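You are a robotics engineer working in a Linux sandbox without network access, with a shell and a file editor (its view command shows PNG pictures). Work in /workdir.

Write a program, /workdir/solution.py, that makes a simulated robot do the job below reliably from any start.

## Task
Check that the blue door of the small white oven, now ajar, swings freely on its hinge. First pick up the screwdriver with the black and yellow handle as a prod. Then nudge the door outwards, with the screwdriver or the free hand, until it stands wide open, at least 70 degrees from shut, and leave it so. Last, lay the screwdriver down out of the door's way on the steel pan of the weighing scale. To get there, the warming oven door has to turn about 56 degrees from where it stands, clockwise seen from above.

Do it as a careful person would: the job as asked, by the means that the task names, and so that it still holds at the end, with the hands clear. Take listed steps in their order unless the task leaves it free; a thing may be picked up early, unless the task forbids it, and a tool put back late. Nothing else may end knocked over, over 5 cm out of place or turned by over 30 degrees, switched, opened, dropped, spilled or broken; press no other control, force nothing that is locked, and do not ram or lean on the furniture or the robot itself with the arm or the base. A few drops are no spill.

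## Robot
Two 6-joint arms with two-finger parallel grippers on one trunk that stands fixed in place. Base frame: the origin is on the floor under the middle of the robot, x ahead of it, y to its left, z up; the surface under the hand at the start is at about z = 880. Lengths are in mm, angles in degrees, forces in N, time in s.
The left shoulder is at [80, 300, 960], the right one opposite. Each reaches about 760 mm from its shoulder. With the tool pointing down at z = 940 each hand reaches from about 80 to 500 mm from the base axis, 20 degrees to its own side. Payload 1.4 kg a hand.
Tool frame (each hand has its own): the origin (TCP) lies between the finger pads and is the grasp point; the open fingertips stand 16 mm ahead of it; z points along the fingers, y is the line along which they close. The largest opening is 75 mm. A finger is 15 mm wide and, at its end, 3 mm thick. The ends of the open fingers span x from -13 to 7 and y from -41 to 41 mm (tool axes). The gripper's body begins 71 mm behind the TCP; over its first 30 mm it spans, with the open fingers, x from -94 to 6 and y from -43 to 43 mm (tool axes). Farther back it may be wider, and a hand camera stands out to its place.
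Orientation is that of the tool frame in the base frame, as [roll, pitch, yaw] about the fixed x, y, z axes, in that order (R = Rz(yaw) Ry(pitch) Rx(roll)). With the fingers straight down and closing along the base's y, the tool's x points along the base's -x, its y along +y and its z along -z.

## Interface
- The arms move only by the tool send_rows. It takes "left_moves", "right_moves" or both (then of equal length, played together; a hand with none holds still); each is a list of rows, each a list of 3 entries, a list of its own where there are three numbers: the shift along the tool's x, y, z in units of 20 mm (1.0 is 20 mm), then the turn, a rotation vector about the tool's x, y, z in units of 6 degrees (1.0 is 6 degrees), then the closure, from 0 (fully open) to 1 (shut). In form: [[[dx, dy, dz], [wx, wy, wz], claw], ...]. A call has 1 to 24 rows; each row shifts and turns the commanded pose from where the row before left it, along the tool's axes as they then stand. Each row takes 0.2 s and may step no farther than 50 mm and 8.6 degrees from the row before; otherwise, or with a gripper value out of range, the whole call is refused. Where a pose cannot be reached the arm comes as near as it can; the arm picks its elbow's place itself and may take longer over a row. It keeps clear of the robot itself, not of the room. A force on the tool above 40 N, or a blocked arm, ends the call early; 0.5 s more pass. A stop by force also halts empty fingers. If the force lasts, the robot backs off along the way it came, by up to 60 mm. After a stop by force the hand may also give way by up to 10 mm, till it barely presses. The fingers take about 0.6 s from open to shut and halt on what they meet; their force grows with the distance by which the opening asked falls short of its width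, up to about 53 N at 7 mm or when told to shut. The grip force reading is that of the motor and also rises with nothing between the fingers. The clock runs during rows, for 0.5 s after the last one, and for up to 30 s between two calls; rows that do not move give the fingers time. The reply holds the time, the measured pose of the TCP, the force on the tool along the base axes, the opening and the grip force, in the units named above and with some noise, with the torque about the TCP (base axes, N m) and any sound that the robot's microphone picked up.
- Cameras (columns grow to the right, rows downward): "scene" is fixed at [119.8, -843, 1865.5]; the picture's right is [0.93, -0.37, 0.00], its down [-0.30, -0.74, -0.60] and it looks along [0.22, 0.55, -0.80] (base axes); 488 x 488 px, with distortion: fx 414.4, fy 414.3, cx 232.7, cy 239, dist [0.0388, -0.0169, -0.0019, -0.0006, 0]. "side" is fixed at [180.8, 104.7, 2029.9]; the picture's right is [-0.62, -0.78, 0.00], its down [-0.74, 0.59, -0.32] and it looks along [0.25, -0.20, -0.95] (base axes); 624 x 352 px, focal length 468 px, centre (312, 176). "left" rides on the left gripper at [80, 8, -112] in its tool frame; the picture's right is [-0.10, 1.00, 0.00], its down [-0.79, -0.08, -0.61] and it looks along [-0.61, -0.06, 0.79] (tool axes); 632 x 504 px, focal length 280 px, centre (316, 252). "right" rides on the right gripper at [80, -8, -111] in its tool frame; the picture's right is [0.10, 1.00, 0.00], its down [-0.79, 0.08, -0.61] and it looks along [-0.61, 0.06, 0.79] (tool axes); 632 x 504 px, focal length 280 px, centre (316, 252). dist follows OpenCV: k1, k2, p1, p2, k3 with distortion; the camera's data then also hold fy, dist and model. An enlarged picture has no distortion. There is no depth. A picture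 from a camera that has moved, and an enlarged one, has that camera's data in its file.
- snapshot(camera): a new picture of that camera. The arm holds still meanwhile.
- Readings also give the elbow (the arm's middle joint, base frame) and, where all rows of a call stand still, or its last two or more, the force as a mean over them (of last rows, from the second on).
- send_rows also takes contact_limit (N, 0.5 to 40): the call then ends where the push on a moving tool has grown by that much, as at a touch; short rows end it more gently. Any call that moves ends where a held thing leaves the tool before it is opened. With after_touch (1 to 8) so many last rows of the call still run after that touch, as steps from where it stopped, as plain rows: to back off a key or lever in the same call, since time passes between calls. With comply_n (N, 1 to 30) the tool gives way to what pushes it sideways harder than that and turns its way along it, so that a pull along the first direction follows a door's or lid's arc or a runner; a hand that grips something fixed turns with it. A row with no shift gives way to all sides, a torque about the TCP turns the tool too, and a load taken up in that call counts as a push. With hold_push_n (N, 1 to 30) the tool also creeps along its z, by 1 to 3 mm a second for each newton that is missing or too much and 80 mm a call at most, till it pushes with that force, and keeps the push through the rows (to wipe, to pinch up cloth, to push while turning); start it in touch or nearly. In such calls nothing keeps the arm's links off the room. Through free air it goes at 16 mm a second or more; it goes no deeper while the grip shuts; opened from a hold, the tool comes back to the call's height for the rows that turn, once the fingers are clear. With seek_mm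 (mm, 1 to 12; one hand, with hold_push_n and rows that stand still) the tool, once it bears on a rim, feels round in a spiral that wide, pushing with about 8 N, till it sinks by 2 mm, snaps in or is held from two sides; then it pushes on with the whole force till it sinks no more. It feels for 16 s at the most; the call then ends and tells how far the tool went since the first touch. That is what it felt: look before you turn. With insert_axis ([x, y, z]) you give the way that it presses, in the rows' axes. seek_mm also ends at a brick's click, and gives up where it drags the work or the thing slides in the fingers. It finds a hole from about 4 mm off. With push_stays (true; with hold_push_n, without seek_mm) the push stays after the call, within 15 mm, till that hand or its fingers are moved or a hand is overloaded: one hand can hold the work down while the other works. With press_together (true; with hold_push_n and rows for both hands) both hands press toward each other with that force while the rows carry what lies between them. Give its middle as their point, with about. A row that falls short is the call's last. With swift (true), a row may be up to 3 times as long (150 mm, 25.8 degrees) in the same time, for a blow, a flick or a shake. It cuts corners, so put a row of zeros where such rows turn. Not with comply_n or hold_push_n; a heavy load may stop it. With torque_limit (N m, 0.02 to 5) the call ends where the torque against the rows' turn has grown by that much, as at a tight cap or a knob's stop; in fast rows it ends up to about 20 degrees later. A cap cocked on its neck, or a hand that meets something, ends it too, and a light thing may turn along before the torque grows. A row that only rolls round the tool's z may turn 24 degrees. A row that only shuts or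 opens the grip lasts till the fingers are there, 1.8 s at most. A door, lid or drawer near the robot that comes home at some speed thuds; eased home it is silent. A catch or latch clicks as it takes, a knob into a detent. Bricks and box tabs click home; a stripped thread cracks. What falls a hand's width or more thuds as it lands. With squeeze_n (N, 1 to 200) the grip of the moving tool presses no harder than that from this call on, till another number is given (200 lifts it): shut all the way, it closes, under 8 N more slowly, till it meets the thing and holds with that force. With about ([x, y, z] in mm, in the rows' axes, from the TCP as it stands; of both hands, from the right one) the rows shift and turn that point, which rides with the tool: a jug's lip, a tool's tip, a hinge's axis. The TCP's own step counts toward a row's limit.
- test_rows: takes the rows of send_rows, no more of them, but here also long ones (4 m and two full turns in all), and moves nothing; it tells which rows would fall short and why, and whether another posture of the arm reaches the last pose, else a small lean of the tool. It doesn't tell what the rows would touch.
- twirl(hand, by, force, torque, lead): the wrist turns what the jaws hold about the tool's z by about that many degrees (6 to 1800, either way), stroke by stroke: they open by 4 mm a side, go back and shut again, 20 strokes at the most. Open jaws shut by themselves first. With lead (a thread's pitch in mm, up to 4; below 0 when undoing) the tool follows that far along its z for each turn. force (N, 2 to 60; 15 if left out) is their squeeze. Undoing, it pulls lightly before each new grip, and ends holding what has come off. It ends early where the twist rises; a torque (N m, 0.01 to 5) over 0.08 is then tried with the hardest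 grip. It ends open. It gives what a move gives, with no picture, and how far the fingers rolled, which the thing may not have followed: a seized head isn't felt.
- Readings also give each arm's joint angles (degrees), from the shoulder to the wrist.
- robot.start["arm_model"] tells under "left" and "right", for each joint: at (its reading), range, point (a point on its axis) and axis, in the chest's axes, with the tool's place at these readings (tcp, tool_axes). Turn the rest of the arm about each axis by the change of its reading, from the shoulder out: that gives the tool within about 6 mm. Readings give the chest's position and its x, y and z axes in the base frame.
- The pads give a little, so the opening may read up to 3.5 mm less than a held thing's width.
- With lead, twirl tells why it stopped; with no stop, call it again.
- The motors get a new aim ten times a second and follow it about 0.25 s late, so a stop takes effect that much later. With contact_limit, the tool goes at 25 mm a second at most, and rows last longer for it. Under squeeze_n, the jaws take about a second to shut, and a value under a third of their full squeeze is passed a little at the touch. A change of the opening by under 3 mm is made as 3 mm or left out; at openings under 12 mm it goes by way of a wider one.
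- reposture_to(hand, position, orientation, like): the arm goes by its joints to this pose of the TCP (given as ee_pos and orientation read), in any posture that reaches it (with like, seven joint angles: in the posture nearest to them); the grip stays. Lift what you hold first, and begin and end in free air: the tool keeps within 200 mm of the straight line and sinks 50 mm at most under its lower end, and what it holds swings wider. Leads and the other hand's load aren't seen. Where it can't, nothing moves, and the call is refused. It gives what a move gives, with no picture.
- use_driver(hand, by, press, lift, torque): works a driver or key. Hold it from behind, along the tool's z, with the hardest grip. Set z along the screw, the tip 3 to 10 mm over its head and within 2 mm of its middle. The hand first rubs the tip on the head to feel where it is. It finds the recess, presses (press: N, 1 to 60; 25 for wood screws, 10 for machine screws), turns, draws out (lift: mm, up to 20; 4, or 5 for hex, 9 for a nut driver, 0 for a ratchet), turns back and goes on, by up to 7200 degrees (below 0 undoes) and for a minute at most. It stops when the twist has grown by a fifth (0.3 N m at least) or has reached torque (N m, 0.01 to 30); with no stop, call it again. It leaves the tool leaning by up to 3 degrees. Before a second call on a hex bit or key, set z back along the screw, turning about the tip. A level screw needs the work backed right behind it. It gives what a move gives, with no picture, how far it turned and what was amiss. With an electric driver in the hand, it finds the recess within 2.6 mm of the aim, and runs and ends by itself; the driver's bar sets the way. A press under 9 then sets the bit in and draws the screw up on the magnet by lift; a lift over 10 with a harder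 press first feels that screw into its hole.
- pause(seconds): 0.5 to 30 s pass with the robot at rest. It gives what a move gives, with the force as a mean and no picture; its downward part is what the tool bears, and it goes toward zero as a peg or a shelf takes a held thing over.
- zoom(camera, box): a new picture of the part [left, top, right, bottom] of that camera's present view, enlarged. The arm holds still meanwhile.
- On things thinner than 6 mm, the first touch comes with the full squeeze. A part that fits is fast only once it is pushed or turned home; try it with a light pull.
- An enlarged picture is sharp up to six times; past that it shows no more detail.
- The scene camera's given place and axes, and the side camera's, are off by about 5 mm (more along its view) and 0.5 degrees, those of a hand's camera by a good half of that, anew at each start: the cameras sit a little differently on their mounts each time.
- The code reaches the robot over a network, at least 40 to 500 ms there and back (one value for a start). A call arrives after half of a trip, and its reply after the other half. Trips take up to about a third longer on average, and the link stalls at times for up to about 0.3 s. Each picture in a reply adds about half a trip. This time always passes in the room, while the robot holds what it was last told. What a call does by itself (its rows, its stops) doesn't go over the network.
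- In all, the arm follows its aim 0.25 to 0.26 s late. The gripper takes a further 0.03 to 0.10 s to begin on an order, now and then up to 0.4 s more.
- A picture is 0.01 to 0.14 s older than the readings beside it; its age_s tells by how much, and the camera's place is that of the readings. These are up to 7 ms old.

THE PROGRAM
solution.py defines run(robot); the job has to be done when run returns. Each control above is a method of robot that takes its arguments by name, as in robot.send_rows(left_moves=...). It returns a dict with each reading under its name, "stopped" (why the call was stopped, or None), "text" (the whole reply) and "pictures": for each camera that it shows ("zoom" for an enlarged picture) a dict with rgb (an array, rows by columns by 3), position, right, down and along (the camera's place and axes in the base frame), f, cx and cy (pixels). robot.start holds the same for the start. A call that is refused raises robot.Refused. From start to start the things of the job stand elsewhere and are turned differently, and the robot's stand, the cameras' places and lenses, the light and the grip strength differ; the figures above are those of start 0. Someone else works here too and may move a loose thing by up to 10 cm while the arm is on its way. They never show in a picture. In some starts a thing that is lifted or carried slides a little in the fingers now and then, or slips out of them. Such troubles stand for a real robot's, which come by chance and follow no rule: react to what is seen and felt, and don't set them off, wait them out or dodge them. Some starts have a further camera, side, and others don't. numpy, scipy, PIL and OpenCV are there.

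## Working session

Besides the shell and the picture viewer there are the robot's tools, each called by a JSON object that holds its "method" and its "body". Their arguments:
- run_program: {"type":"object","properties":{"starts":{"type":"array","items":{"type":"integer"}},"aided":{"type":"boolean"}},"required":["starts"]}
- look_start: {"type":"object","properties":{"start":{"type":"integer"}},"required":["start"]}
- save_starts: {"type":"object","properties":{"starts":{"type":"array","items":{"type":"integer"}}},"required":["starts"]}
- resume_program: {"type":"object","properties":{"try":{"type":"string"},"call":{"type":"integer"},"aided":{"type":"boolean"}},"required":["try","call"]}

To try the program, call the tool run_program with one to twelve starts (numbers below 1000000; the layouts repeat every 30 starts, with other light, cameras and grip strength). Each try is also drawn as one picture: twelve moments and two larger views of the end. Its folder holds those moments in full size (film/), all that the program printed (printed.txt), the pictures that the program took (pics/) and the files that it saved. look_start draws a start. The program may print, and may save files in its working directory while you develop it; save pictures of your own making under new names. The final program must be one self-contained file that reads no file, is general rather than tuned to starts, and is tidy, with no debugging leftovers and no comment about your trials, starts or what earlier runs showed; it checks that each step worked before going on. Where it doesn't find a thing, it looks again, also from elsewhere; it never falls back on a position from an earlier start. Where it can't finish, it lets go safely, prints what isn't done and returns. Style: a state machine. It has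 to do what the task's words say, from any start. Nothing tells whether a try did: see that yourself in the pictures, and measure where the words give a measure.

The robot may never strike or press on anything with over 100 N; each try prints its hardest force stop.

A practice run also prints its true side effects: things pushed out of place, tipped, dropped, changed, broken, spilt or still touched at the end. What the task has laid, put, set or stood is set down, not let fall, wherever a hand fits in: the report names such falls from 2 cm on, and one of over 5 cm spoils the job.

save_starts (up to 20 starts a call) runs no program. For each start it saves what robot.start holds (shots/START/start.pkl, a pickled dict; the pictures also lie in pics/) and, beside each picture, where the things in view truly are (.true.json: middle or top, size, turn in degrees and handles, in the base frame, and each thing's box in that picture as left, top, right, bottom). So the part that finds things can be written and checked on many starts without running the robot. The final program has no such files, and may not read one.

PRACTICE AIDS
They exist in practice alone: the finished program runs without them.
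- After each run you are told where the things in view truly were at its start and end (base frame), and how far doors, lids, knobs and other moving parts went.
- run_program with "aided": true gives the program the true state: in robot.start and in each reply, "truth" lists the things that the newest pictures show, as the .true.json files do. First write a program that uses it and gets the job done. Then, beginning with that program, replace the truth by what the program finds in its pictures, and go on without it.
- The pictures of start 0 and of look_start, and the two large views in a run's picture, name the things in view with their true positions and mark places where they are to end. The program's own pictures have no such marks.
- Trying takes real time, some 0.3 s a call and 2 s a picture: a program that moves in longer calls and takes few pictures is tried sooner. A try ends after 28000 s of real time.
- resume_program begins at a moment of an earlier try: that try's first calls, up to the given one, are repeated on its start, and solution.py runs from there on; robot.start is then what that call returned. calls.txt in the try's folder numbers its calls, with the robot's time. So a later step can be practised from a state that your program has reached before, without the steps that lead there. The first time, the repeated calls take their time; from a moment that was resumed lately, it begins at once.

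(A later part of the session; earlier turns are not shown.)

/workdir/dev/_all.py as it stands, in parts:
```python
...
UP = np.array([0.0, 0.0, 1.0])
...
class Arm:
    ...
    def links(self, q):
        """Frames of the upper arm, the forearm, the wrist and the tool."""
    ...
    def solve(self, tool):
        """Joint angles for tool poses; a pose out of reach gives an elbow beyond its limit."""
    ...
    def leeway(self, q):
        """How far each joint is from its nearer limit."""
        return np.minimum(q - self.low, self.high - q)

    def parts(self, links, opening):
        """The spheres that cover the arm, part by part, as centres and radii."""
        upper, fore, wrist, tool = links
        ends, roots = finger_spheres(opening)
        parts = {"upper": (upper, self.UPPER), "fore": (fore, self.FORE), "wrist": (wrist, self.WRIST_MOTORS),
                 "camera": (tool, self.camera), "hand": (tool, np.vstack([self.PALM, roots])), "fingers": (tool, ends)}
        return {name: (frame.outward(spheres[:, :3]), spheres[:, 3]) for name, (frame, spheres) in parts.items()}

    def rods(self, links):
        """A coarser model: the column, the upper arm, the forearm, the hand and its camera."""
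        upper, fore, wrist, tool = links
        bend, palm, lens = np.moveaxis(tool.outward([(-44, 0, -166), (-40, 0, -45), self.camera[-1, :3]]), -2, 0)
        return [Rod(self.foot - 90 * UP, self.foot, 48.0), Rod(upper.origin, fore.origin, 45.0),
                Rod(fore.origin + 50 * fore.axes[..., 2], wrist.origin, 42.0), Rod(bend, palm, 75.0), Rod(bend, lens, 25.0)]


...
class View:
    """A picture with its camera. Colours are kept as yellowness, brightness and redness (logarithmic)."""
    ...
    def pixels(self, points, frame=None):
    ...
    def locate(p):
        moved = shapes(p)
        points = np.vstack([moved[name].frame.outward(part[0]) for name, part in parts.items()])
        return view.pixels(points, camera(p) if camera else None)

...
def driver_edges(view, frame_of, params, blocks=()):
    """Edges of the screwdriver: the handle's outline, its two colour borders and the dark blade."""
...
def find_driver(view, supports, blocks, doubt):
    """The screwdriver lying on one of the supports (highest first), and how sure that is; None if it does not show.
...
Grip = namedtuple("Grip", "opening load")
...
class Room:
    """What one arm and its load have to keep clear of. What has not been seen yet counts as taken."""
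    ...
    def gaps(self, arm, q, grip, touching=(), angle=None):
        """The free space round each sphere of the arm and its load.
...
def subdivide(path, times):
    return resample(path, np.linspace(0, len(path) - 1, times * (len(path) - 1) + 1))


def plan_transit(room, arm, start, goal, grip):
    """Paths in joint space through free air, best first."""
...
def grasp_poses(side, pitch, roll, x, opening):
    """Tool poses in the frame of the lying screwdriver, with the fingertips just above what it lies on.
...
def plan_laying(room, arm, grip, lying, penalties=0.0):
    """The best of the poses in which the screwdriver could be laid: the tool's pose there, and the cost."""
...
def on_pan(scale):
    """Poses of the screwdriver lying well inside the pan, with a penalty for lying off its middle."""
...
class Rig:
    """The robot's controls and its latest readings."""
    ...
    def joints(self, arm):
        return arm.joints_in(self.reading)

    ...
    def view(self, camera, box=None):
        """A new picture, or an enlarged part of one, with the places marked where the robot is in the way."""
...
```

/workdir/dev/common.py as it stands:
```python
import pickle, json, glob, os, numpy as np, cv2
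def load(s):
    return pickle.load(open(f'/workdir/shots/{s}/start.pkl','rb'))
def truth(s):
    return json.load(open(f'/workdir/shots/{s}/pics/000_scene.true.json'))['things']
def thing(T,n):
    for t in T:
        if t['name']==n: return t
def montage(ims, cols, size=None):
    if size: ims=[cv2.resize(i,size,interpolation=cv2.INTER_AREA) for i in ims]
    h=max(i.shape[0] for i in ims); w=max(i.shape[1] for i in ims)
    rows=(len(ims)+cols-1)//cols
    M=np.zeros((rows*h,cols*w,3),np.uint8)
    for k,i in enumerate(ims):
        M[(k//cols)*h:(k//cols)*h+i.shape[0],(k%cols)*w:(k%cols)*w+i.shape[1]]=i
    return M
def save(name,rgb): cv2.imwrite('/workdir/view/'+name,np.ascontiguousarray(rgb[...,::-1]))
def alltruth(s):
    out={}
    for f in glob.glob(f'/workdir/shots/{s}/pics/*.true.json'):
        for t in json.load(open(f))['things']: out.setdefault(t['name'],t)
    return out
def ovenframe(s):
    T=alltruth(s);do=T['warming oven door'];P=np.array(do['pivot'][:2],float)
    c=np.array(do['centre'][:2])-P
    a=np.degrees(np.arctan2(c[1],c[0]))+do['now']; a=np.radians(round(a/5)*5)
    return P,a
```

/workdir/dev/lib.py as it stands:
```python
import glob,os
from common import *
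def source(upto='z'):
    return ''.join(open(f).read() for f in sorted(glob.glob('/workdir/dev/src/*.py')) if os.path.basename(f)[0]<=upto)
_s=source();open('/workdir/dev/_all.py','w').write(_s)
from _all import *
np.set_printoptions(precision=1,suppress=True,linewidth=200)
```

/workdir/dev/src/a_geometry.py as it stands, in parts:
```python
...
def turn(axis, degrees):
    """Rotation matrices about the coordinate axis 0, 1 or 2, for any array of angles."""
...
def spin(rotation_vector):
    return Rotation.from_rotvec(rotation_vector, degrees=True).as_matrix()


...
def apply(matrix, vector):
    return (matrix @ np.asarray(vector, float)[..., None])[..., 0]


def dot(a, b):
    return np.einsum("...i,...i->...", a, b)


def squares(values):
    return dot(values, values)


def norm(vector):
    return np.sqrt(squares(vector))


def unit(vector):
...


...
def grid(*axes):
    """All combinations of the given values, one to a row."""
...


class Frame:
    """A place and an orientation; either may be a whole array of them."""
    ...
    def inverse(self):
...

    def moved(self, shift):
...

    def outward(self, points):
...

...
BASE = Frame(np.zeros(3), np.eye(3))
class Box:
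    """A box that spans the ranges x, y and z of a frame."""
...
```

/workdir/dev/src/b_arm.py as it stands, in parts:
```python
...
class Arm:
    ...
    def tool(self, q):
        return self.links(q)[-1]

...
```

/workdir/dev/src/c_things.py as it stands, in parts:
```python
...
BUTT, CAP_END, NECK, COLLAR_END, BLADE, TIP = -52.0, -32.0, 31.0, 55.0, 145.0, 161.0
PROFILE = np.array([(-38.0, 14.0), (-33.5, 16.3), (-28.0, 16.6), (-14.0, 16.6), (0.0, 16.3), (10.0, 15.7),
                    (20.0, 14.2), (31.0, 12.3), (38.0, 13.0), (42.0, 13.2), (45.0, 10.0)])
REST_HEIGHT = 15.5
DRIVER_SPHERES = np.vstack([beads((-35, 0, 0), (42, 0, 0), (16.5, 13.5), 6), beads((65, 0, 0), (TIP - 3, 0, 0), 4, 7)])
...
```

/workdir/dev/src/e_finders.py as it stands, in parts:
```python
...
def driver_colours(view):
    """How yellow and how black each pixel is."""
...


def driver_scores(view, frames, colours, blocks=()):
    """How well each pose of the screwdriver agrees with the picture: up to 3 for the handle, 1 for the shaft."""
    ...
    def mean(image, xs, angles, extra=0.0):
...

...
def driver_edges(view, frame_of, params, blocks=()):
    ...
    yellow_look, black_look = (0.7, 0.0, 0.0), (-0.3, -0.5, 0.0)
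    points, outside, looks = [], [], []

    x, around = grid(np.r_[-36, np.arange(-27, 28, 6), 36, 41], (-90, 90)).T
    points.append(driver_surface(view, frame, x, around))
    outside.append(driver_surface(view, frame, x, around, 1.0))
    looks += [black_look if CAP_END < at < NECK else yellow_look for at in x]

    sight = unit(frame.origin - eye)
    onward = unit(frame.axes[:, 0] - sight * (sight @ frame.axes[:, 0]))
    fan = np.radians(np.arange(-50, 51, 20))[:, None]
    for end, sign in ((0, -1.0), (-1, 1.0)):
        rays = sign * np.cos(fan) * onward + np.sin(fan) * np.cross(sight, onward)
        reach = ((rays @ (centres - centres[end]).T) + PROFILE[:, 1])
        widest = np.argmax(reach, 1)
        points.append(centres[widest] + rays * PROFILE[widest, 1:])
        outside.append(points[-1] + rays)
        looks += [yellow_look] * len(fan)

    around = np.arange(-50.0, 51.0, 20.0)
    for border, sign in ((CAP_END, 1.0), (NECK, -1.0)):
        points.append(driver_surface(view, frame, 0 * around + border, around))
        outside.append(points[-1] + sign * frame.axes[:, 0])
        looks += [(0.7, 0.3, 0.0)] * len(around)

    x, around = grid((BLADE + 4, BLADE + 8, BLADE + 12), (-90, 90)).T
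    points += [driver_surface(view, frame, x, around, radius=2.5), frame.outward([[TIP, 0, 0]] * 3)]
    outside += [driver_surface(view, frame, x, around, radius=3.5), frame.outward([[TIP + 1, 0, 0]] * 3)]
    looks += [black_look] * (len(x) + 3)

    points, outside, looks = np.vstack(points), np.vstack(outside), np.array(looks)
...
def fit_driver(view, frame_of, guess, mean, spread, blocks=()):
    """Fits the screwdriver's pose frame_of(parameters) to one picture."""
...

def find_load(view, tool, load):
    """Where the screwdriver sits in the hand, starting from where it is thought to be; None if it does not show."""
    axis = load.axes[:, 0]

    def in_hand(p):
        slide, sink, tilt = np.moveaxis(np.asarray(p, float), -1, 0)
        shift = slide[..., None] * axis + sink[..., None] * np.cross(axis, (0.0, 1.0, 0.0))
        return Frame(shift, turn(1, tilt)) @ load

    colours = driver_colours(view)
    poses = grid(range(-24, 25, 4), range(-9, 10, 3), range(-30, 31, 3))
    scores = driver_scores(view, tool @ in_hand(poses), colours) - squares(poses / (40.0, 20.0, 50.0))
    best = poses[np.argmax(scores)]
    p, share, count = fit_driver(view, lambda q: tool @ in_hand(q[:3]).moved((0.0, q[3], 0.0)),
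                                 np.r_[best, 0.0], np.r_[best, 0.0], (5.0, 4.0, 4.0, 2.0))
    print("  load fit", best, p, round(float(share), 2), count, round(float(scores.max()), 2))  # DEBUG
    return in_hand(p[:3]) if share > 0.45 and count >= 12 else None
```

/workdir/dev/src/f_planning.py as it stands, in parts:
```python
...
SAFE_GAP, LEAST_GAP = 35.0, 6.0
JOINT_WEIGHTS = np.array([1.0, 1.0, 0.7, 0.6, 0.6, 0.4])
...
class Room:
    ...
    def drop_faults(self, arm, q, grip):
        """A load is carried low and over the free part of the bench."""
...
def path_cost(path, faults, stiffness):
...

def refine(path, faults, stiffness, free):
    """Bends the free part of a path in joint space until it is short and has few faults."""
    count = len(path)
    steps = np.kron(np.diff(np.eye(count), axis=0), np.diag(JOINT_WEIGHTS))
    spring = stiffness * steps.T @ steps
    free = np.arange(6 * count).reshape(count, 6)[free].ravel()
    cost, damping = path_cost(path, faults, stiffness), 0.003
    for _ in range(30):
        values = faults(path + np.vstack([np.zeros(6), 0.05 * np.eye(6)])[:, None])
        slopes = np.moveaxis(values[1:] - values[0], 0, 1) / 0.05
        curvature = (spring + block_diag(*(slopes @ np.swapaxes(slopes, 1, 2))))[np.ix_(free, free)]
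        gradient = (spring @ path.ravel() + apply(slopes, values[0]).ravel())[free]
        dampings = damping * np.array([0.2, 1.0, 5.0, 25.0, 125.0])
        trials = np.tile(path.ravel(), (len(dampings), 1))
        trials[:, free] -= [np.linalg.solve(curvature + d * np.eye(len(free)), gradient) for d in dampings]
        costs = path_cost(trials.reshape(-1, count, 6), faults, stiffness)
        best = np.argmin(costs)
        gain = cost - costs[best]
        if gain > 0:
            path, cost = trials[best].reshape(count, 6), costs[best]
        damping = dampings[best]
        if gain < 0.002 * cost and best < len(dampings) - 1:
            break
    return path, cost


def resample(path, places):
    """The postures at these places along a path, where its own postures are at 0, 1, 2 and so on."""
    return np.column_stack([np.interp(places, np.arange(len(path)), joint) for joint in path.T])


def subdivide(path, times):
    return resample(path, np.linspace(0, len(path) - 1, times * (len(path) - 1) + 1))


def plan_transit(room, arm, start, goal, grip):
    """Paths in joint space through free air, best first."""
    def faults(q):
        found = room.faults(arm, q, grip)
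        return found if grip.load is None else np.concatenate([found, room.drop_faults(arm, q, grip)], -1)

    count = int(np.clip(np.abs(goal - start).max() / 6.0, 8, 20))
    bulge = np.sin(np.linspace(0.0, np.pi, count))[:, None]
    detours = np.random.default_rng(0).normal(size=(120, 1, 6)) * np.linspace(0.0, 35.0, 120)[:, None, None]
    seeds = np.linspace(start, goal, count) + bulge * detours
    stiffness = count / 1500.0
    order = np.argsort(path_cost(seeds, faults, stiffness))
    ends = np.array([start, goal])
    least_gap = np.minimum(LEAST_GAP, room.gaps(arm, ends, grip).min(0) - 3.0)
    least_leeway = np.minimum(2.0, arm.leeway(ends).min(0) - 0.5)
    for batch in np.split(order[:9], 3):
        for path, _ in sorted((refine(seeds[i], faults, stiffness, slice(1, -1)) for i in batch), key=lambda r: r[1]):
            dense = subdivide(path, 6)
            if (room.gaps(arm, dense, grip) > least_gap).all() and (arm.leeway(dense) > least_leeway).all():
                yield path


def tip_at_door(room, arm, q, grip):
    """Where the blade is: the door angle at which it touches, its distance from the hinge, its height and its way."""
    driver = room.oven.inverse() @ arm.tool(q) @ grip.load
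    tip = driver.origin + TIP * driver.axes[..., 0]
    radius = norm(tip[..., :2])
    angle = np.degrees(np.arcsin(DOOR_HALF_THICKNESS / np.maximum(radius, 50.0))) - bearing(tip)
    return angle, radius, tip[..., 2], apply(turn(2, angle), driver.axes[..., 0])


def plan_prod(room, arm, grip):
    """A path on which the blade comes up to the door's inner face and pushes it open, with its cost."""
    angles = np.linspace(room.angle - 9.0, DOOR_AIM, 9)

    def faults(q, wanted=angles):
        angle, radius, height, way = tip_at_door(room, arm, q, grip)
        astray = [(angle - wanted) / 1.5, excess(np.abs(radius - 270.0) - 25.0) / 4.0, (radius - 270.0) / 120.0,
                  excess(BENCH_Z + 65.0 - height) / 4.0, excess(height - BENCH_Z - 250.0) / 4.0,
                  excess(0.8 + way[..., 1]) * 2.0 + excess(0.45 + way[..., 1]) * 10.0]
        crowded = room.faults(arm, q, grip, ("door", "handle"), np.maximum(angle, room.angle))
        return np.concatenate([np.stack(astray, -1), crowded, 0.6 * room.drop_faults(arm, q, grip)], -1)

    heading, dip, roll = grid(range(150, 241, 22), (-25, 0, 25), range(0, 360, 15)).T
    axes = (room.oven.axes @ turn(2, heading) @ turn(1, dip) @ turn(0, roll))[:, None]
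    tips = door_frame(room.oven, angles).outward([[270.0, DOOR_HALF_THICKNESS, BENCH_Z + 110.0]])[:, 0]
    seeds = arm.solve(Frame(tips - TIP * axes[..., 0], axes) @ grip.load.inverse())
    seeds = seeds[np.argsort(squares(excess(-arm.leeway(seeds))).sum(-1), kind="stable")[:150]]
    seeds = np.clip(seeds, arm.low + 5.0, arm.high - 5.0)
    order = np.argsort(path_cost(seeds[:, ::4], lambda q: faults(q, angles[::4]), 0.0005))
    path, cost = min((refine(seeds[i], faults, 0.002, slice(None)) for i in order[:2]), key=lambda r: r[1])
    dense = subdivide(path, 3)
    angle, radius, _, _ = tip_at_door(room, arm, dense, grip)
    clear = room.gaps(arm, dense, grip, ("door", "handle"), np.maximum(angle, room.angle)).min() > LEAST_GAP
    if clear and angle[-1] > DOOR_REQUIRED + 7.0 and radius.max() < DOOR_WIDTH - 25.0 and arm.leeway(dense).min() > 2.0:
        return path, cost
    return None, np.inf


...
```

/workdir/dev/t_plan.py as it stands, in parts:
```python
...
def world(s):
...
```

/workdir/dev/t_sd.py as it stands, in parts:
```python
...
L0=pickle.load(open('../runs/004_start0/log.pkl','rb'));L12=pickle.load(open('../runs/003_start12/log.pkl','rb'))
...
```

View /workdir/runs/005_start2/film.png

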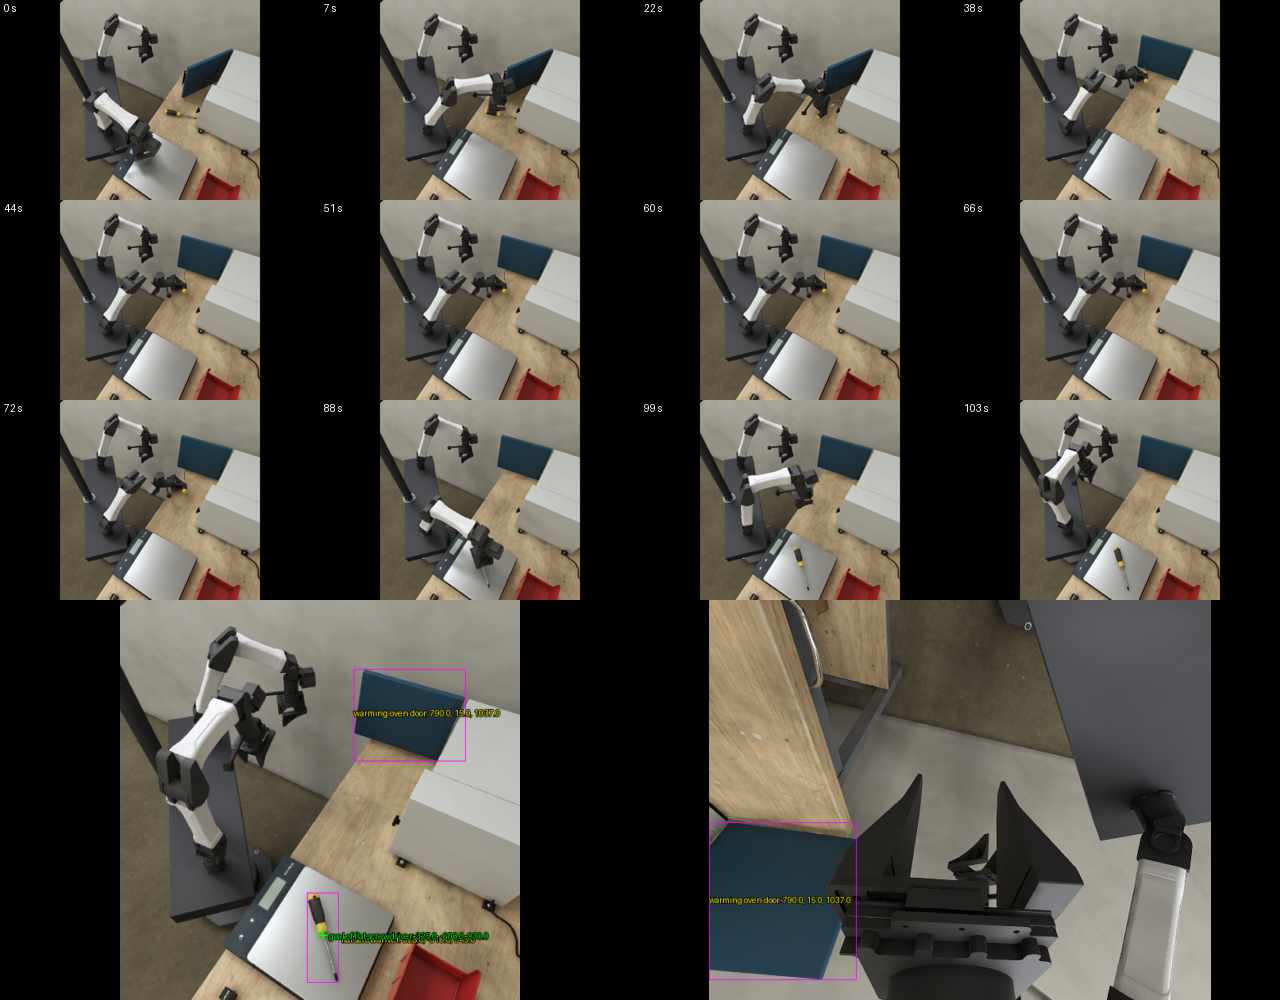

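```bash
cd /workdir/runs/005_start2; head -70 printed.txt | cut -c1-220; ls . pics | head -60
```

```text
survey
  driver [ 489.4 -285.   895.5] -29.25977207609438 scale [ 324.6 -606.5    0. ] oven [916.4 -95.5   0. ]
choose
  pick 0.0501588477550833 right 62.0 [0.  0.  3.5] [-1.   0.  -0.2] [ 0.2  0.  -1. ] False
reach
  miss [-2.7 -2.8  3.1] [-0.3  0.1 -0.2] F [-5.8, -0.1, -2.0] w 62.1 t 7.4
aim
  seen [10.4  0.8 -2.1] [ 1.   1.7 -0.5]
  miss [-0.2  0.2  1.4] [ 0.2 -0.4  0.2] F [-0.5, -0.1, -0.7] w 62.1 t 9.9
  seen [-0.6 -0.4 -1.8] [-0.1 -0.1 -0.4]
grasp
  miss [4.1 0.6 3.3] [-0.3 -0.6 -0.1] F [0.9, 0.1, 3.2] w 62.1 t 12.3
  grip 32.3 55.9 [-5.1, -0.1, 1.0] [3.5 1.1 2.9]
  miss [-1.1 -1.4 -6.5] [ 0.4  0.8 -0.1] F [-5.0, -0.2, -2.7] w 32.3 t 16.2
  load fit [-4. -3.  3.] [-2.5 -1.6  2.9  0.2] 0.24 51 2.59
prod
  miss [ -3.1   1.7 -12. ] [-1.6  1.6 -0.1] F [0.3, -0.2, -1.6] w 32.3 t 22.0
  miss [-0.4  1.6  1.2] [ 0.1  0.1 -0.6] F [-1.5, 0.3, -1.4] w 30.7 t 26.1
  load fit [-4.  0.  3.] [-3.   0.5  2.3  1.7] 0.47 51 3.95
  miss [ 0.3 -6.7  7.4] [1.6 1.  0.2] F [-0.8, -0.5, -1.3] w 30.7 t 31.7
  miss [-0.8 -1.2  1.6] [ 0.2 -0.   0.1] F [-5.3, -3.9, 1.6] w 30.7 t 34.9
  miss [-1.2  1.4 -1.4] [-0.5  0.1 -0.5] F [-8.3, -6.0, 2.9] w 30.7 t 38.1
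  miss [  2.   10.2 -13.2] [-0.8 -1.6 -1.1] F [7.8, 3.9, -6.9] w 30.7 t 39.9
check_door
  load fit [-4.  0.  0.] [-1.6  1.3  0.2  0.2] 0.27 49 3.73
  door 86.11210988625218 86.05224018839769
lay
Setback: no free way for the right arm
recover
check_door
  load fit [-4.  0.  0.] [-1.2  0.9 -0.1  0.5] 0.3 50 3.85
  door 86.12519450723896 86.11210988625218
lay
Setback: no free way for the right arm
recover
check_door
  load fit [ 0. -3.  0.] [-0.1 -0.3 -0.8  0.7] 0.36 50 3.68
  door 86.11997963413886 86.12519450723896
lay
Setback: no free way for the right arm
recover
check_door
  load fit [-4.  0.  0.] [-1.5  1.1 -0.6  0.3] 0.36 50 3.66
  door 86.11311234479928 86.11997963413886
lay
Setback: no free way for the right arm
recover
check_door
  load fit [-4.  0.  0.] [-1.8  1.1 -0.4  0.2] 0.36 50 3.68
  door 86.11458161331919 86.11311234479928
lay
Setback: no free way for the right arm
recover
check_door
  load fit [0. 0. 3.] [-1.7  0.7 -0.1  0.2] 0.38 50 3.61
  door 86.10597390880054 86.11458161331919
lay
Setback: no free way for the right arm
recover
check_door
  load fit [0. 0. 3.] [-1.9  0.9 -0.3  0.1] 0.4 50 3.5
  door 86.13233965834893 86.10597390880054
lay
Setback: no free way for the right arm
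recover
check_door
  load fit [ 0. -3.  0.] [-0.7 -0.3 -0.9  0.3] 0.37 49 3.39
  door 86.11328249615985 86.13233965834893
lay
Setback: no free way for the right arm
.:
calls.txt
film
film.png
log.pkl
pics
printed.txt
solution.py

pics:
000_left.json
000_left.png
000_right.json
000_right.png
000_scene.json
000_scene.png
000_side.json
000_side.png
001_scene.json
001_scene.png
002_side.json
002_side.png
007_right.json
007_right.png
009_right.json
009_right.png
014_right.json
014_right.png
019_right.json
019_right.png
026_right.json
026_right.png
027_scene.json
027_scene.png
028_side.json
028_side.png
029_right.json
029_right.png
030_scene.json
030_scene.png
031_side.json
031_side.png
032_right.json
032_right.png
033_scene.json
033_scene.png
034_side.json
034_side.png
035_right.json
035_right.png
036_scene.json
036_scene.png
037_side.json
037_side.png
038_right.json
038_right.png
039_scene.json
039_scene.png
040_side.json
040_side.png
```

```bash
cd /workdir/dev; cat > rl.py <<'EOF'
from lib import *
import sys
def runlog(name):
    d=sorted(glob.glob(f'/workdir/runs/{name}*'))[-1] if not os.path.isdir('/workdir/runs/'+name) else '/workdir/runs/'+name
    return pickle.load(open(d+'/log.pkl','rb'))
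class Fake:
    def __init__(s,start,entry): s.start=start;s.e=entry
    def snapshot(s,camera): return s.e[4]
    def zoom(s,camera,box): return s.e[4]
def rigat(start,e,corr={}):
    r=Rig(Fake(start,e));r.reading=e[3];r.corrections=corr;return r
def viewof(start,e,corr={}):
    r=rigat(start,e,corr);v=r.view(e[2]['camera'],e[2].get('box'));return r,v,list(e[4]['pictures'].values())[0]['rgb']
def overlay(v,rgb,f=None,k=1):
    im=(rgb*(0.75+0.25*v.open[...,None])).astype(np.uint8).copy()
    im[(cv2.morphologyEx(v.open,cv2.MORPH_GRADIENT,np.ones((2,2)))>0)]=(0,255,255)
    im=cv2.resize(im,None,fx=k,fy=k,interpolation=cv2.INTER_CUBIC)
    if f is not None:
        for u in driver_edges(v,lambda p:f,None).locate(None): cv2.circle(im,tuple(int(x) for x in np.round((u+.5)*k-.5)),2,(255,0,255),-1)
    return im
EOF
cat > t1.py <<'EOF'
from rl import *
st,log=runlog('005_start2');ims=[]
G=grasp_poses(*np.array([[0,10,0,0.]]).T,62.)[0]
print(G.origin,G.axes)
for e in log:
    if e[2]['camera']=='right' and e[0] in (9,14,19,26):
        r,v,rgb=viewof(st,e);a=r.arms[0]
        ims.append(overlay(v,rgb,r.tool(a)@G.inverse() if e[0]>9 else find_driver(v,[Box(BASE,(-2e3,2e3),(-2e3,2e3),(0,880))],[],(10,4))[0]))
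save('m.png',montage(ims,2))
EOF
python3 t1.py
```

```text
[0.  0.  3.5] [[-1.   0.   0.2]
 [ 0.   1.   0. ]
 [-0.2  0.  -1. ]]Traceback (most recent call last):
  File "/workdir/dev/t1.py", line 9, in <module>
    save('m.png',montage(ims,2))
                 ~~~~~~~^^^^^^^
  File "/workdir/dev/common.py", line 11, in montage
    h=max(i.shape[0] for i in ims); w=max(i.shape[1] for i in ims)
ValueError: max() iterable argument is empty
```

View /workdir/view/m.png

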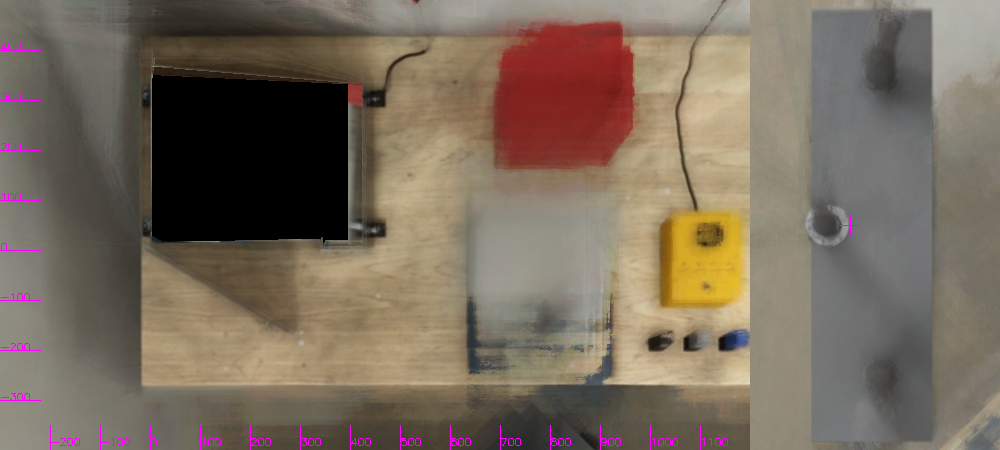

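```bash
cd /workdir/dev; cat > t1.py <<'EOF'
from rl import *
st,log=runlog('005_start2');ims=[]
G=grasp_poses(*np.array([[0,10,0,0.]]).T,62.)[0]
for i,e in enumerate([e for e in log if e[2]['camera']=='right'][1:5]):
        r,v,rgb=viewof(st,e);a=r.arms[0]
        ims.append(overlay(v,rgb,r.tool(a)@G.inverse() if i else find_driver(v,[Box(BASE,(-2e3,2e3),(-2e3,2e3),(0,880))],[],(10,4))[0]))
save('m.png',montage(ims,2))
EOF
python3 t1.py
```

```text
(no output)
```

View /workdir/view/m.png

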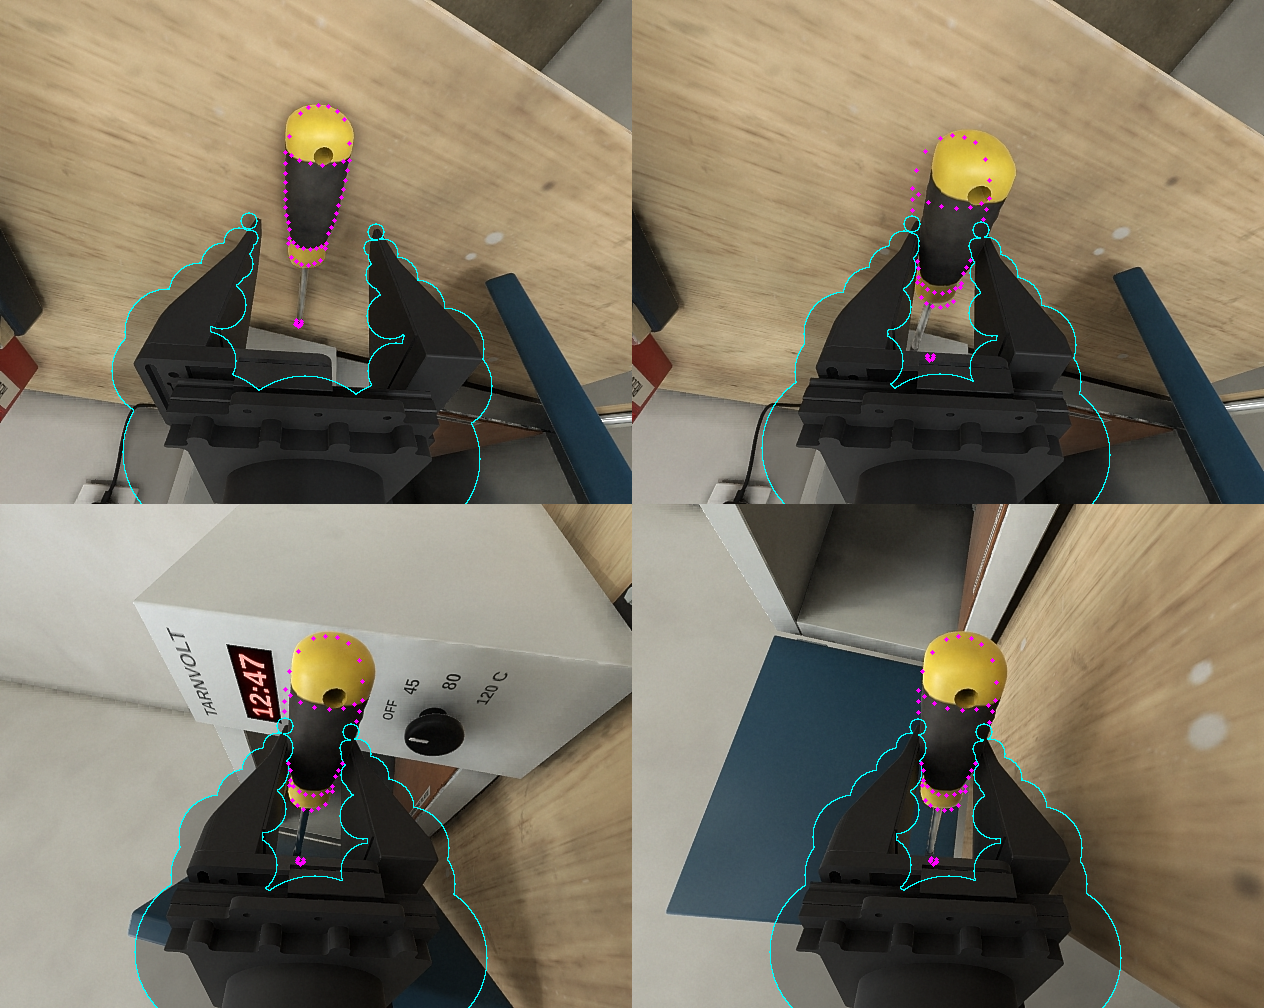

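```bash
cd /workdir/dev; python3 - <<'EOF'
p='src/c_things.py';s=open(p).read()
old=s[s.index('PROFILE ='):s.index('REST_HEIGHT')]
s=s.replace(old,'''PROFILE = np.array([(-50.0, 7.0), (-48.5, 11.0), (-45.5, 14.0), (-41.0, 15.8), (-33.5, 16.4), (-14.0, 16.6), (0.0, 16.3),
                    (10.0, 15.7), (20.0, 14.2), (31.0, 12.3), (38.0, 13.0), (46.0, 13.0), (51.0, 10.5), (55.0, 5.0)])
''')
open(p,'w').write(s)
p='src/e_finders.py';s=open(p).read()
old=s[s.index('    sight = unit(frame.origin - eye)'):s.index('    around = np.arange(-50.0')]
s=s.replace(old,'''    axis = frame.axes[:, 0]
    fan = np.radians(np.arange(-60, 61, 20))[:, None]
    for rings, sign in ((slice(None, 5), -1.0), (slice(-4, None), 1.0)):
        sight = unit(centres[rings].mean(0) - eye)
        onward = unit(axis - sight * (sight @ axis))
        rays = sign * np.cos(fan) * onward + np.sin(fan) * np.cross(sight, onward)
        rims = centres[rings] + unit(rays - np.outer(rays @ axis, axis))[:, None] * PROFILE[rings, 1:]
        points.append(rims[range(len(fan)), np.argmax(dot(unit(rims - eye), rays[:, None]), 1)])
        outside.append(points[-1] + rays)
        looks += [yellow_look] * len(fan)

''')
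s=s.replace("outside.append(points[-1] + sign * frame.axes[:, 0])","outside.append(points[-1] + sign * axis)")
old=s[s.index('def find_load'):]
s=s.replace(old,'''def find_load(view, tool, load):
    """Where the screwdriver sits in the hand, starting from where it is thought to be; None if it does not show."""
    axis = load.axes[:, 0]
    across = np.cross(axis, (0.0, 1.0, 0.0))

    def in_hand(p):
        slide, sink, tilt, skew = np.moveaxis(np.asarray(p, float), -1, 0)[:4, ..., None]
        return Frame(slide * axis + sink * across, spin(skew * across) @ turn(1, tilt[..., 0])) @ load

    def seen(p):
        return tool @ in_hand(p).moved((0.0, p[4], 0.0))

    colours = driver_colours(view)
    poses = grid(range(-24, 25, 4), range(-9, 10, 3), range(-28, 29, 4), (-6, 0, 6))
    scores = driver_scores(view, tool @ in_hand(poses), colours) - squares(poses / (30.0, 12.0, 35.0, 20.0))
    best = np.r_[poses[np.argmax(scores)], 0.0]
    p, share, count = fit_driver(view, seen, best, best, (5.0, 4.0, 5.0, 4.0, 2.0))
    print("  load fit", best, p, round(float(share), 2), count, round(float(scores.max()), 2))  # DEBUG
    return in_hand(p) if share > 0.4 and count >= 12 else None


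''')
open(p,'w').write(s)
EOF
cat > t1.py <<'EOF'
from rl import *
from t_sd import draw,L0,L12
st,log=runlog('005_start2');ims=[]
G=grasp_poses(*np.array([[0,10,0,0.]]).T,62.)[0];B=[Box(BASE,(-2e3,2e3),(-2e3,2e3),(0,880))]
def crop(v,rgb,f,size=420,h=None):
    uv=driver_edges(v,lambda p:f,None).locate(None);hd=v.pixels(f.outward([[-52,0,0],[55,0,0]]));c=hd.mean(0);h=max(np.abs(hd-c).max()*1.35,20);k=size/2/h
    im=cv2.warpAffine(rgb,np.array([[k,0,size/2-k*c[0]],[0,k,size/2-k*c[1]]]),(size,size),flags=cv2.INTER_CUBIC)
    for u in uv: cv2.circle(im,tuple(int(x) for x in np.round((u-c)*k+size/2)),1,(255,0,255),-1)
    return im
for i,e in enumerate([e for e in log if e[2]['camera']=='right'][1:5]):
        r,v,rgb=viewof(st,e);a=r.arms[0]
        f=r.tool(a)@(find_load(v,r.tool(a),G.inverse()) or G.inverse()) if i else find_driver(v,B,[],(10,4))[0]
        ims.append(crop(v,rgb,f))
for pic in (L0[7][1]['pictures']['right'],L12[1][1]['pictures']['zoom']):
    v=View(pic);f,sc=find_driver(v,B,[],(5,3));print(sc,f.origin,np.degrees(f.axes[2,0]));ims.append(crop(v,pic['rgb'],f))
save('m.png',montage(ims,3))
EOF
python3 t1.py
```

```text
  load fit [-8.  0.  0. -6.  0.] [-3.8  0.3  1.8 -7.2  3. ] 0.52 58 3.35
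  load fit [ 0. -3.  4.  0.  0.] [-0.3 -1.7  2.  -1.4  1.3] 0.6 53 3.78
  load fit [ 0. -3.  4.  0.  0.] [-0.6 -1.7  1.6 -1.9  0.8] 0.43 53 3.76
3.5621826531457117 [ 491.8 -364.7  893.7] 2.2010372289114275
4.734658167010448 [ 473.4 -236.1  895.5] -2.986579387502444
```

View /workdir/view/m.png

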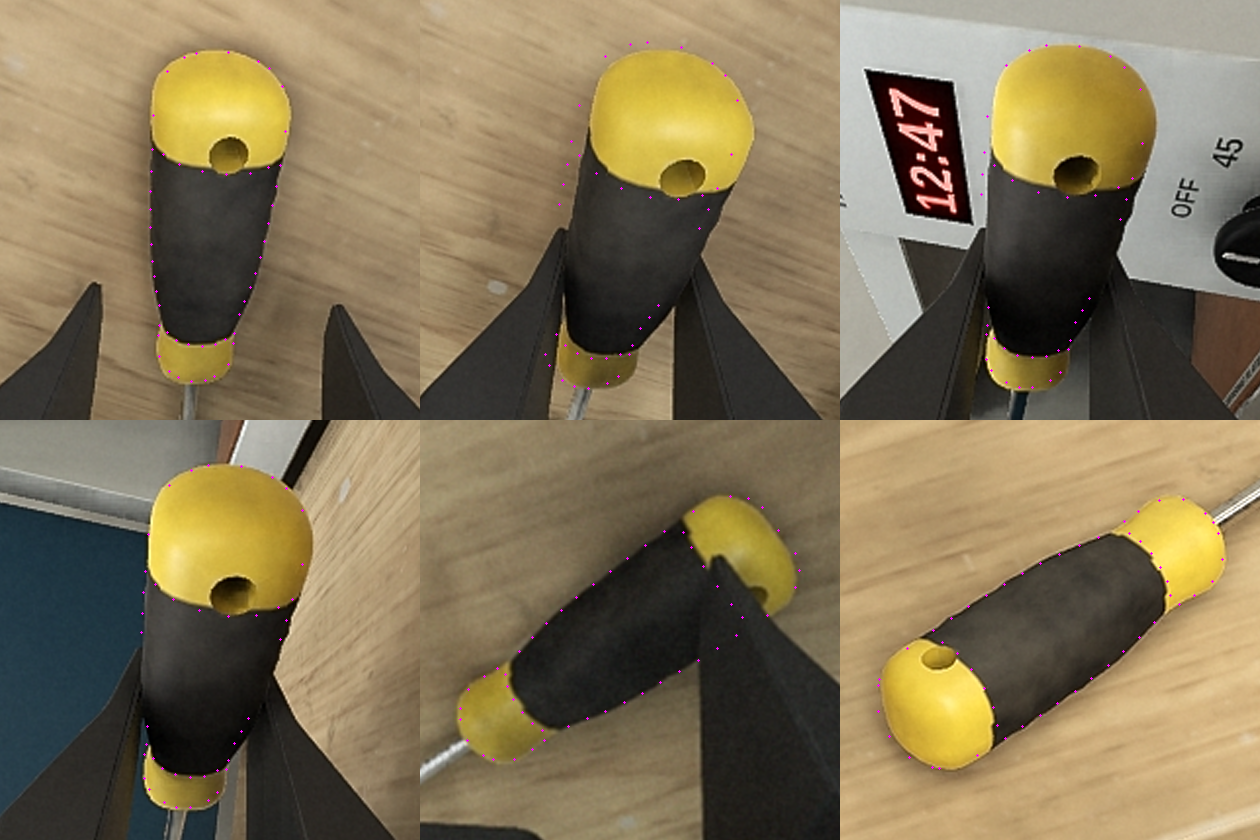

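```bash
cd /workdir/dev; sed -i 's/range(-28, 29, 4), (-6, 0, 6))/range(-28, 29, 4), range(-12, 13, 6))/; s/(30.0, 12.0, 35.0, 20.0)/(30.0, 12.0, 35.0, 30.0)/' src/e_finders.py; cat > t2.py <<'EOF'
from rl import *
from t_plan import world
st,log=runlog('005_start2');d,F,S,D=world(2)
e=[e for e in log if e[2]['camera']=='right'][4];r=rigat(st,e);R,L=r.arms
G=grasp_poses(*np.array([[0,10,0,0.]]).T,62.)[0];grip=Grip(30.7,G.inverse())
room=Room(F,86.,S,L.rods(L.links(r.joints(L))));q0=r.joints(R)
tool,c=plan_laying(room,R,grip,*on_pan(S));q1=R.solve(tool.moved(45*UP));print(q0,q1,c)
import _all
names=np.repeat(list(R.parts(R.links(q0),30))+['load'],[len(p[1]) for p in R.parts(R.links(q0),30).values()]+[13])
old=_all.refine
def spy(*a):
    p,c=old(*a);dn=subdivide(p,6);g=room.gaps(R,dn,grip);i,j=np.unravel_index(g.argmin(),g.shape)
    print('cost %.2f'%c,'gap %.1f'%g.min(),i,len(dn),names[j],'leeway',R.leeway(dn).min(0));spy.p=p;return p,c
_all.refine=spy
print(len(list(plan_transit(room,R,q0,q1,grip))));print(spy.p)
EOF
python3 t2.py
```

```text
[ 29.9  48.1 103.1 -61.6 127.1 -93.3] [-46.6  23.8  71.4  77.4  96.9  43. ] 0.11430823892314787
cost 19.42 gap -13.4 33 115 load leeway [101.4  69.9  47.4  10.6  22.   24.7]
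cost 16.98 gap -28.7 64 115 load leeway [101.4  69.9  47.4  10.6  42.9  24.7]
cost 16.34 gap -11.3 82 115 load leeway [101.4  69.9  47.4  10.6  42.9  24.7]
cost 16.99 gap -10.7 64 115 load leeway [101.4  69.9  47.4  10.6  42.9  24.7]
cost 18.73 gap -25.9 46 115 load leeway [101.4  69.9  47.4  10.6  36.   24.7]
cost 164.91 gap -16.4 81 115 load leeway [101.4  69.9  47.4  10.6  42.9  24.7]
cost 90.07 gap -9.7 56 115 camera leeway [101.4  69.   16.2  10.6  42.9  24.7]
cost 20.73 gap -17.8 28 115 load leeway [101.4  69.9  47.4  10.6  15.2  24.7]
cost 20.61 gap -14.4 27 115 load leeway [101.4  69.9  47.4  10.6  13.7  24.7]
0
[[ 29.9  48.1 103.1 -61.6 127.1 -93.3]
 [ 25.9  42.5 105.8 -54.6 132.7 -78.6]
 [ 21.8  37.3 109.1 -47.2 138.2 -63.7]
 [ 17.8  31.9 112.  -40.  143.9 -48.9]
 [ 13.8  26.1 114.5 -33.  149.6 -34.2]
 [  0.6  22.9 115.4 -24.9 156.3 -20.5]
 [ -1.9  22.1 113.3 -16.4 151.9 -15.2]
 [ -3.8  21.6 110.9  -8.2 147.   -9.7]
 [ -5.8  20.9 108.2  -0.3 142.2  -4.2]
 [ -7.8  20.4 104.9   7.2 137.1   1.4]
 [ -9.9  20.1 101.6  14.6 131.9   7.1]
 [-12.2  20.   98.2  21.7 126.7  12.9]
 [-14.7  20.   94.7  28.6 121.7  18.6]
 [-17.5  19.9  90.7  35.1 116.8  24.2]
 [-21.   19.6  86.5  41.6 112.8  29.2]
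 [-25.7  19.2  82.5  48.4 110.3  32.7]
 [-30.9  19.6  79.5  55.4 108.3  35.8]
 [-36.2  20.3  76.3  62.4 105.6  38.7]
 [-41.4  22.6  74.6  70.  101.2  40.8]
 [-46.6  23.8  71.4  77.4  96.9  43. ]]
```

```bash
cd /workdir/dev; python3 - <<'EOF'
p='src/f_planning.py';s=open(p).read()
old=s[s.index('def refine('):s.index('def tip_at_door')]
new='''def resample(path, places):
    """The postures at these places along a path, where its own postures are at 0, 1, 2 and so on."""
    return np.column_stack([np.interp(places, np.arange(len(path)), joint) for joint in path.T])


def subdivide(path, times):
    return resample(path, np.linspace(0, len(path) - 1, times * (len(path) - 1) + 1))


def evenly_spaced(path):
    length = np.r_[0.0, np.cumsum(norm(np.diff(path, axis=0) * JOINT_WEIGHTS) + 1e-9)]
    return resample(path, np.interp(np.linspace(0.0, length[-1], len(path)), length, range(len(path))))


def refine(path, faults, stiffness, taut):
    """Bends a path in joint space until it is short and has few faults.

    A taut path keeps its ends and its even spacing, so that it cannot step over an obstacle.
    """
    count = len(path)
    steps = np.kron(np.diff(np.eye(count), axis=0), np.diag(JOINT_WEIGHTS))
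    spring = stiffness * steps.T @ steps
    free = slice(6, -6) if taut else slice(None)
    cost, damping = path_cost(path, faults, stiffness), 0.003
    for _ in range(30):
        values = faults(path + np.vstack([np.zeros(6), 0.05 * np.eye(6)])[:, None])
        slopes = np.moveaxis(values[1:] - values[0], 0, 1) / 0.05
        gradient = (spring @ path.ravel() + apply(slopes, values[0]).ravel())[free]
        if taut:
            slopes = np.dstack([slopes, 3.0 * unit(np.gradient(path, axis=0) * JOINT_WEIGHTS ** 2)])
        curvature = (spring + block_diag(*(slopes @ np.swapaxes(slopes, 1, 2))))[free, free]
        dampings = damping * np.array([0.2, 1.0, 5.0, 25.0, 125.0])
        trials = np.tile(path.ravel(), (len(dampings), 1))
        trials[:, free] -= [np.linalg.solve(curvature + d * np.eye(len(gradient)), gradient) for d in dampings]
        trials = np.array([evenly_spaced(trial) if taut else trial for trial in trials.reshape(-1, count, 6)])
        costs = path_cost(trials, faults, stiffness)
        best = np.argmin(costs)
        gain, damping = cost - costs[best], dampings[best]
        if gain > 0:
            path, cost = trials[best], costs[best]
        if gain < 0.002 * cost and (best < len(dampings) - 1 or damping > 10.0):
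            break
    return path, cost


def plan_transit(room, arm, start, goal, grip):
    """Paths in joint space through free air, best first."""
    def faults(q):
        found = room.faults(arm, q, grip)
        return found if grip.load is None else np.concatenate([found, room.drop_faults(arm, q, grip)], -1)

    count = int(np.clip(norm((goal - start) * JOINT_WEIGHTS) / 4.0, 10, 36))
    phase = np.linspace(0.0, np.pi, count)[:, None]
    detours = np.random.default_rng(0).normal(size=(2, 150, 1, 6)) * np.linspace(0.0, 25.0, 150)[:, None, None] / JOINT_WEIGHTS
    seeds = np.linspace(start, goal, count) + np.sin(phase) * detours[0] + 0.4 * np.sin(2 * phase) * detours[1]
    seeds = np.array([evenly_spaced(seed) for seed in seeds])
    stiffness = count / 1500.0
    order = np.argsort(path_cost(seeds, faults, stiffness))
    ends = np.array([start, goal])
    least_gap = np.minimum(LEAST_GAP, room.gaps(arm, ends, grip).min(0) - 3.0)
    least_leeway = np.minimum(2.0, arm.leeway(ends).min(0) - 0.5)
    for batch in np.split(order[:12], 4):
        for path, _ in sorted((refine(seeds[i], faults, stiffness, True) for i in batch), key=lambda result: result[1]):
            dense = subdivide(path, 5)
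            if (room.gaps(arm, dense, grip) > least_gap).all() and (arm.leeway(dense) > least_leeway).all():
                yield path


'''
s=s.replace(old,new).replace("0.002, slice(None)) for i in order[:2]), key=lambda r: r[1])","0.002, False) for i in order[:2]), key=lambda result: result[1])")
open(p,'w').write(s)
EOF
time python3 t2.py | head -16
```

```text
[ 29.9  48.1 103.1 -61.6 127.1 -93.3] [-46.6  23.8  71.4  77.4  96.9  43. ] 0.11430823892314787
cost 120.04 gap 0.2 99 187 camera leeway [100.6  69.9  42.3  10.6  29.7  24.7]
cost 17.07 gap 9.8 117 187 load leeway [101.4  69.9  47.4  10.6  42.9  24.7]
cost 21.25 gap 13.3 64 187 load leeway [101.4  69.9  46.9  10.6   9.8  24.7]
cost 20.01 gap 14.4 76 187 load leeway [101.4  69.9  47.4  10.6  13.6  24.7]
cost 16.13 gap 22.6 0 187 hand leeway [101.4  69.9  47.4  10.6  42.9  24.7]
cost 21.82 gap 13.8 64 187 load leeway [101.4  69.9  46.7  10.6   9.5  24.7]
cost 22.14 gap 12.6 58 187 load leeway [101.4  69.9  45.7  10.6   9.4  24.7]
cost 27.66 gap 3.5 63 187 load leeway [101.4  69.9  47.4  10.6  24.6  24.7]
cost 16.29 gap 22.4 117 187 load leeway [101.4  69.9  47.4  10.6  42.9  24.7]
cost 15.58 gap 22.6 0 187 hand leeway [101.4  69.9  47.4  10.6  42.9  24.7]
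cost 59.16 gap 5.2 110 187 load leeway [101.4  69.9  39.   10.6  42.9  24.7]
cost 261.77 gap -31.7 55 187 camera leeway [101.4  69.9  46.5  10.6  30.4  18.7]
8
[[ 29.9  48.1 103.1 -61.6 127.1 -93.3]
 [ 26.4  47.7 101.9 -61.7 118.1 -95.2]
real	0m4.820s
user	0m6.094s
sys	0m0.136s
```

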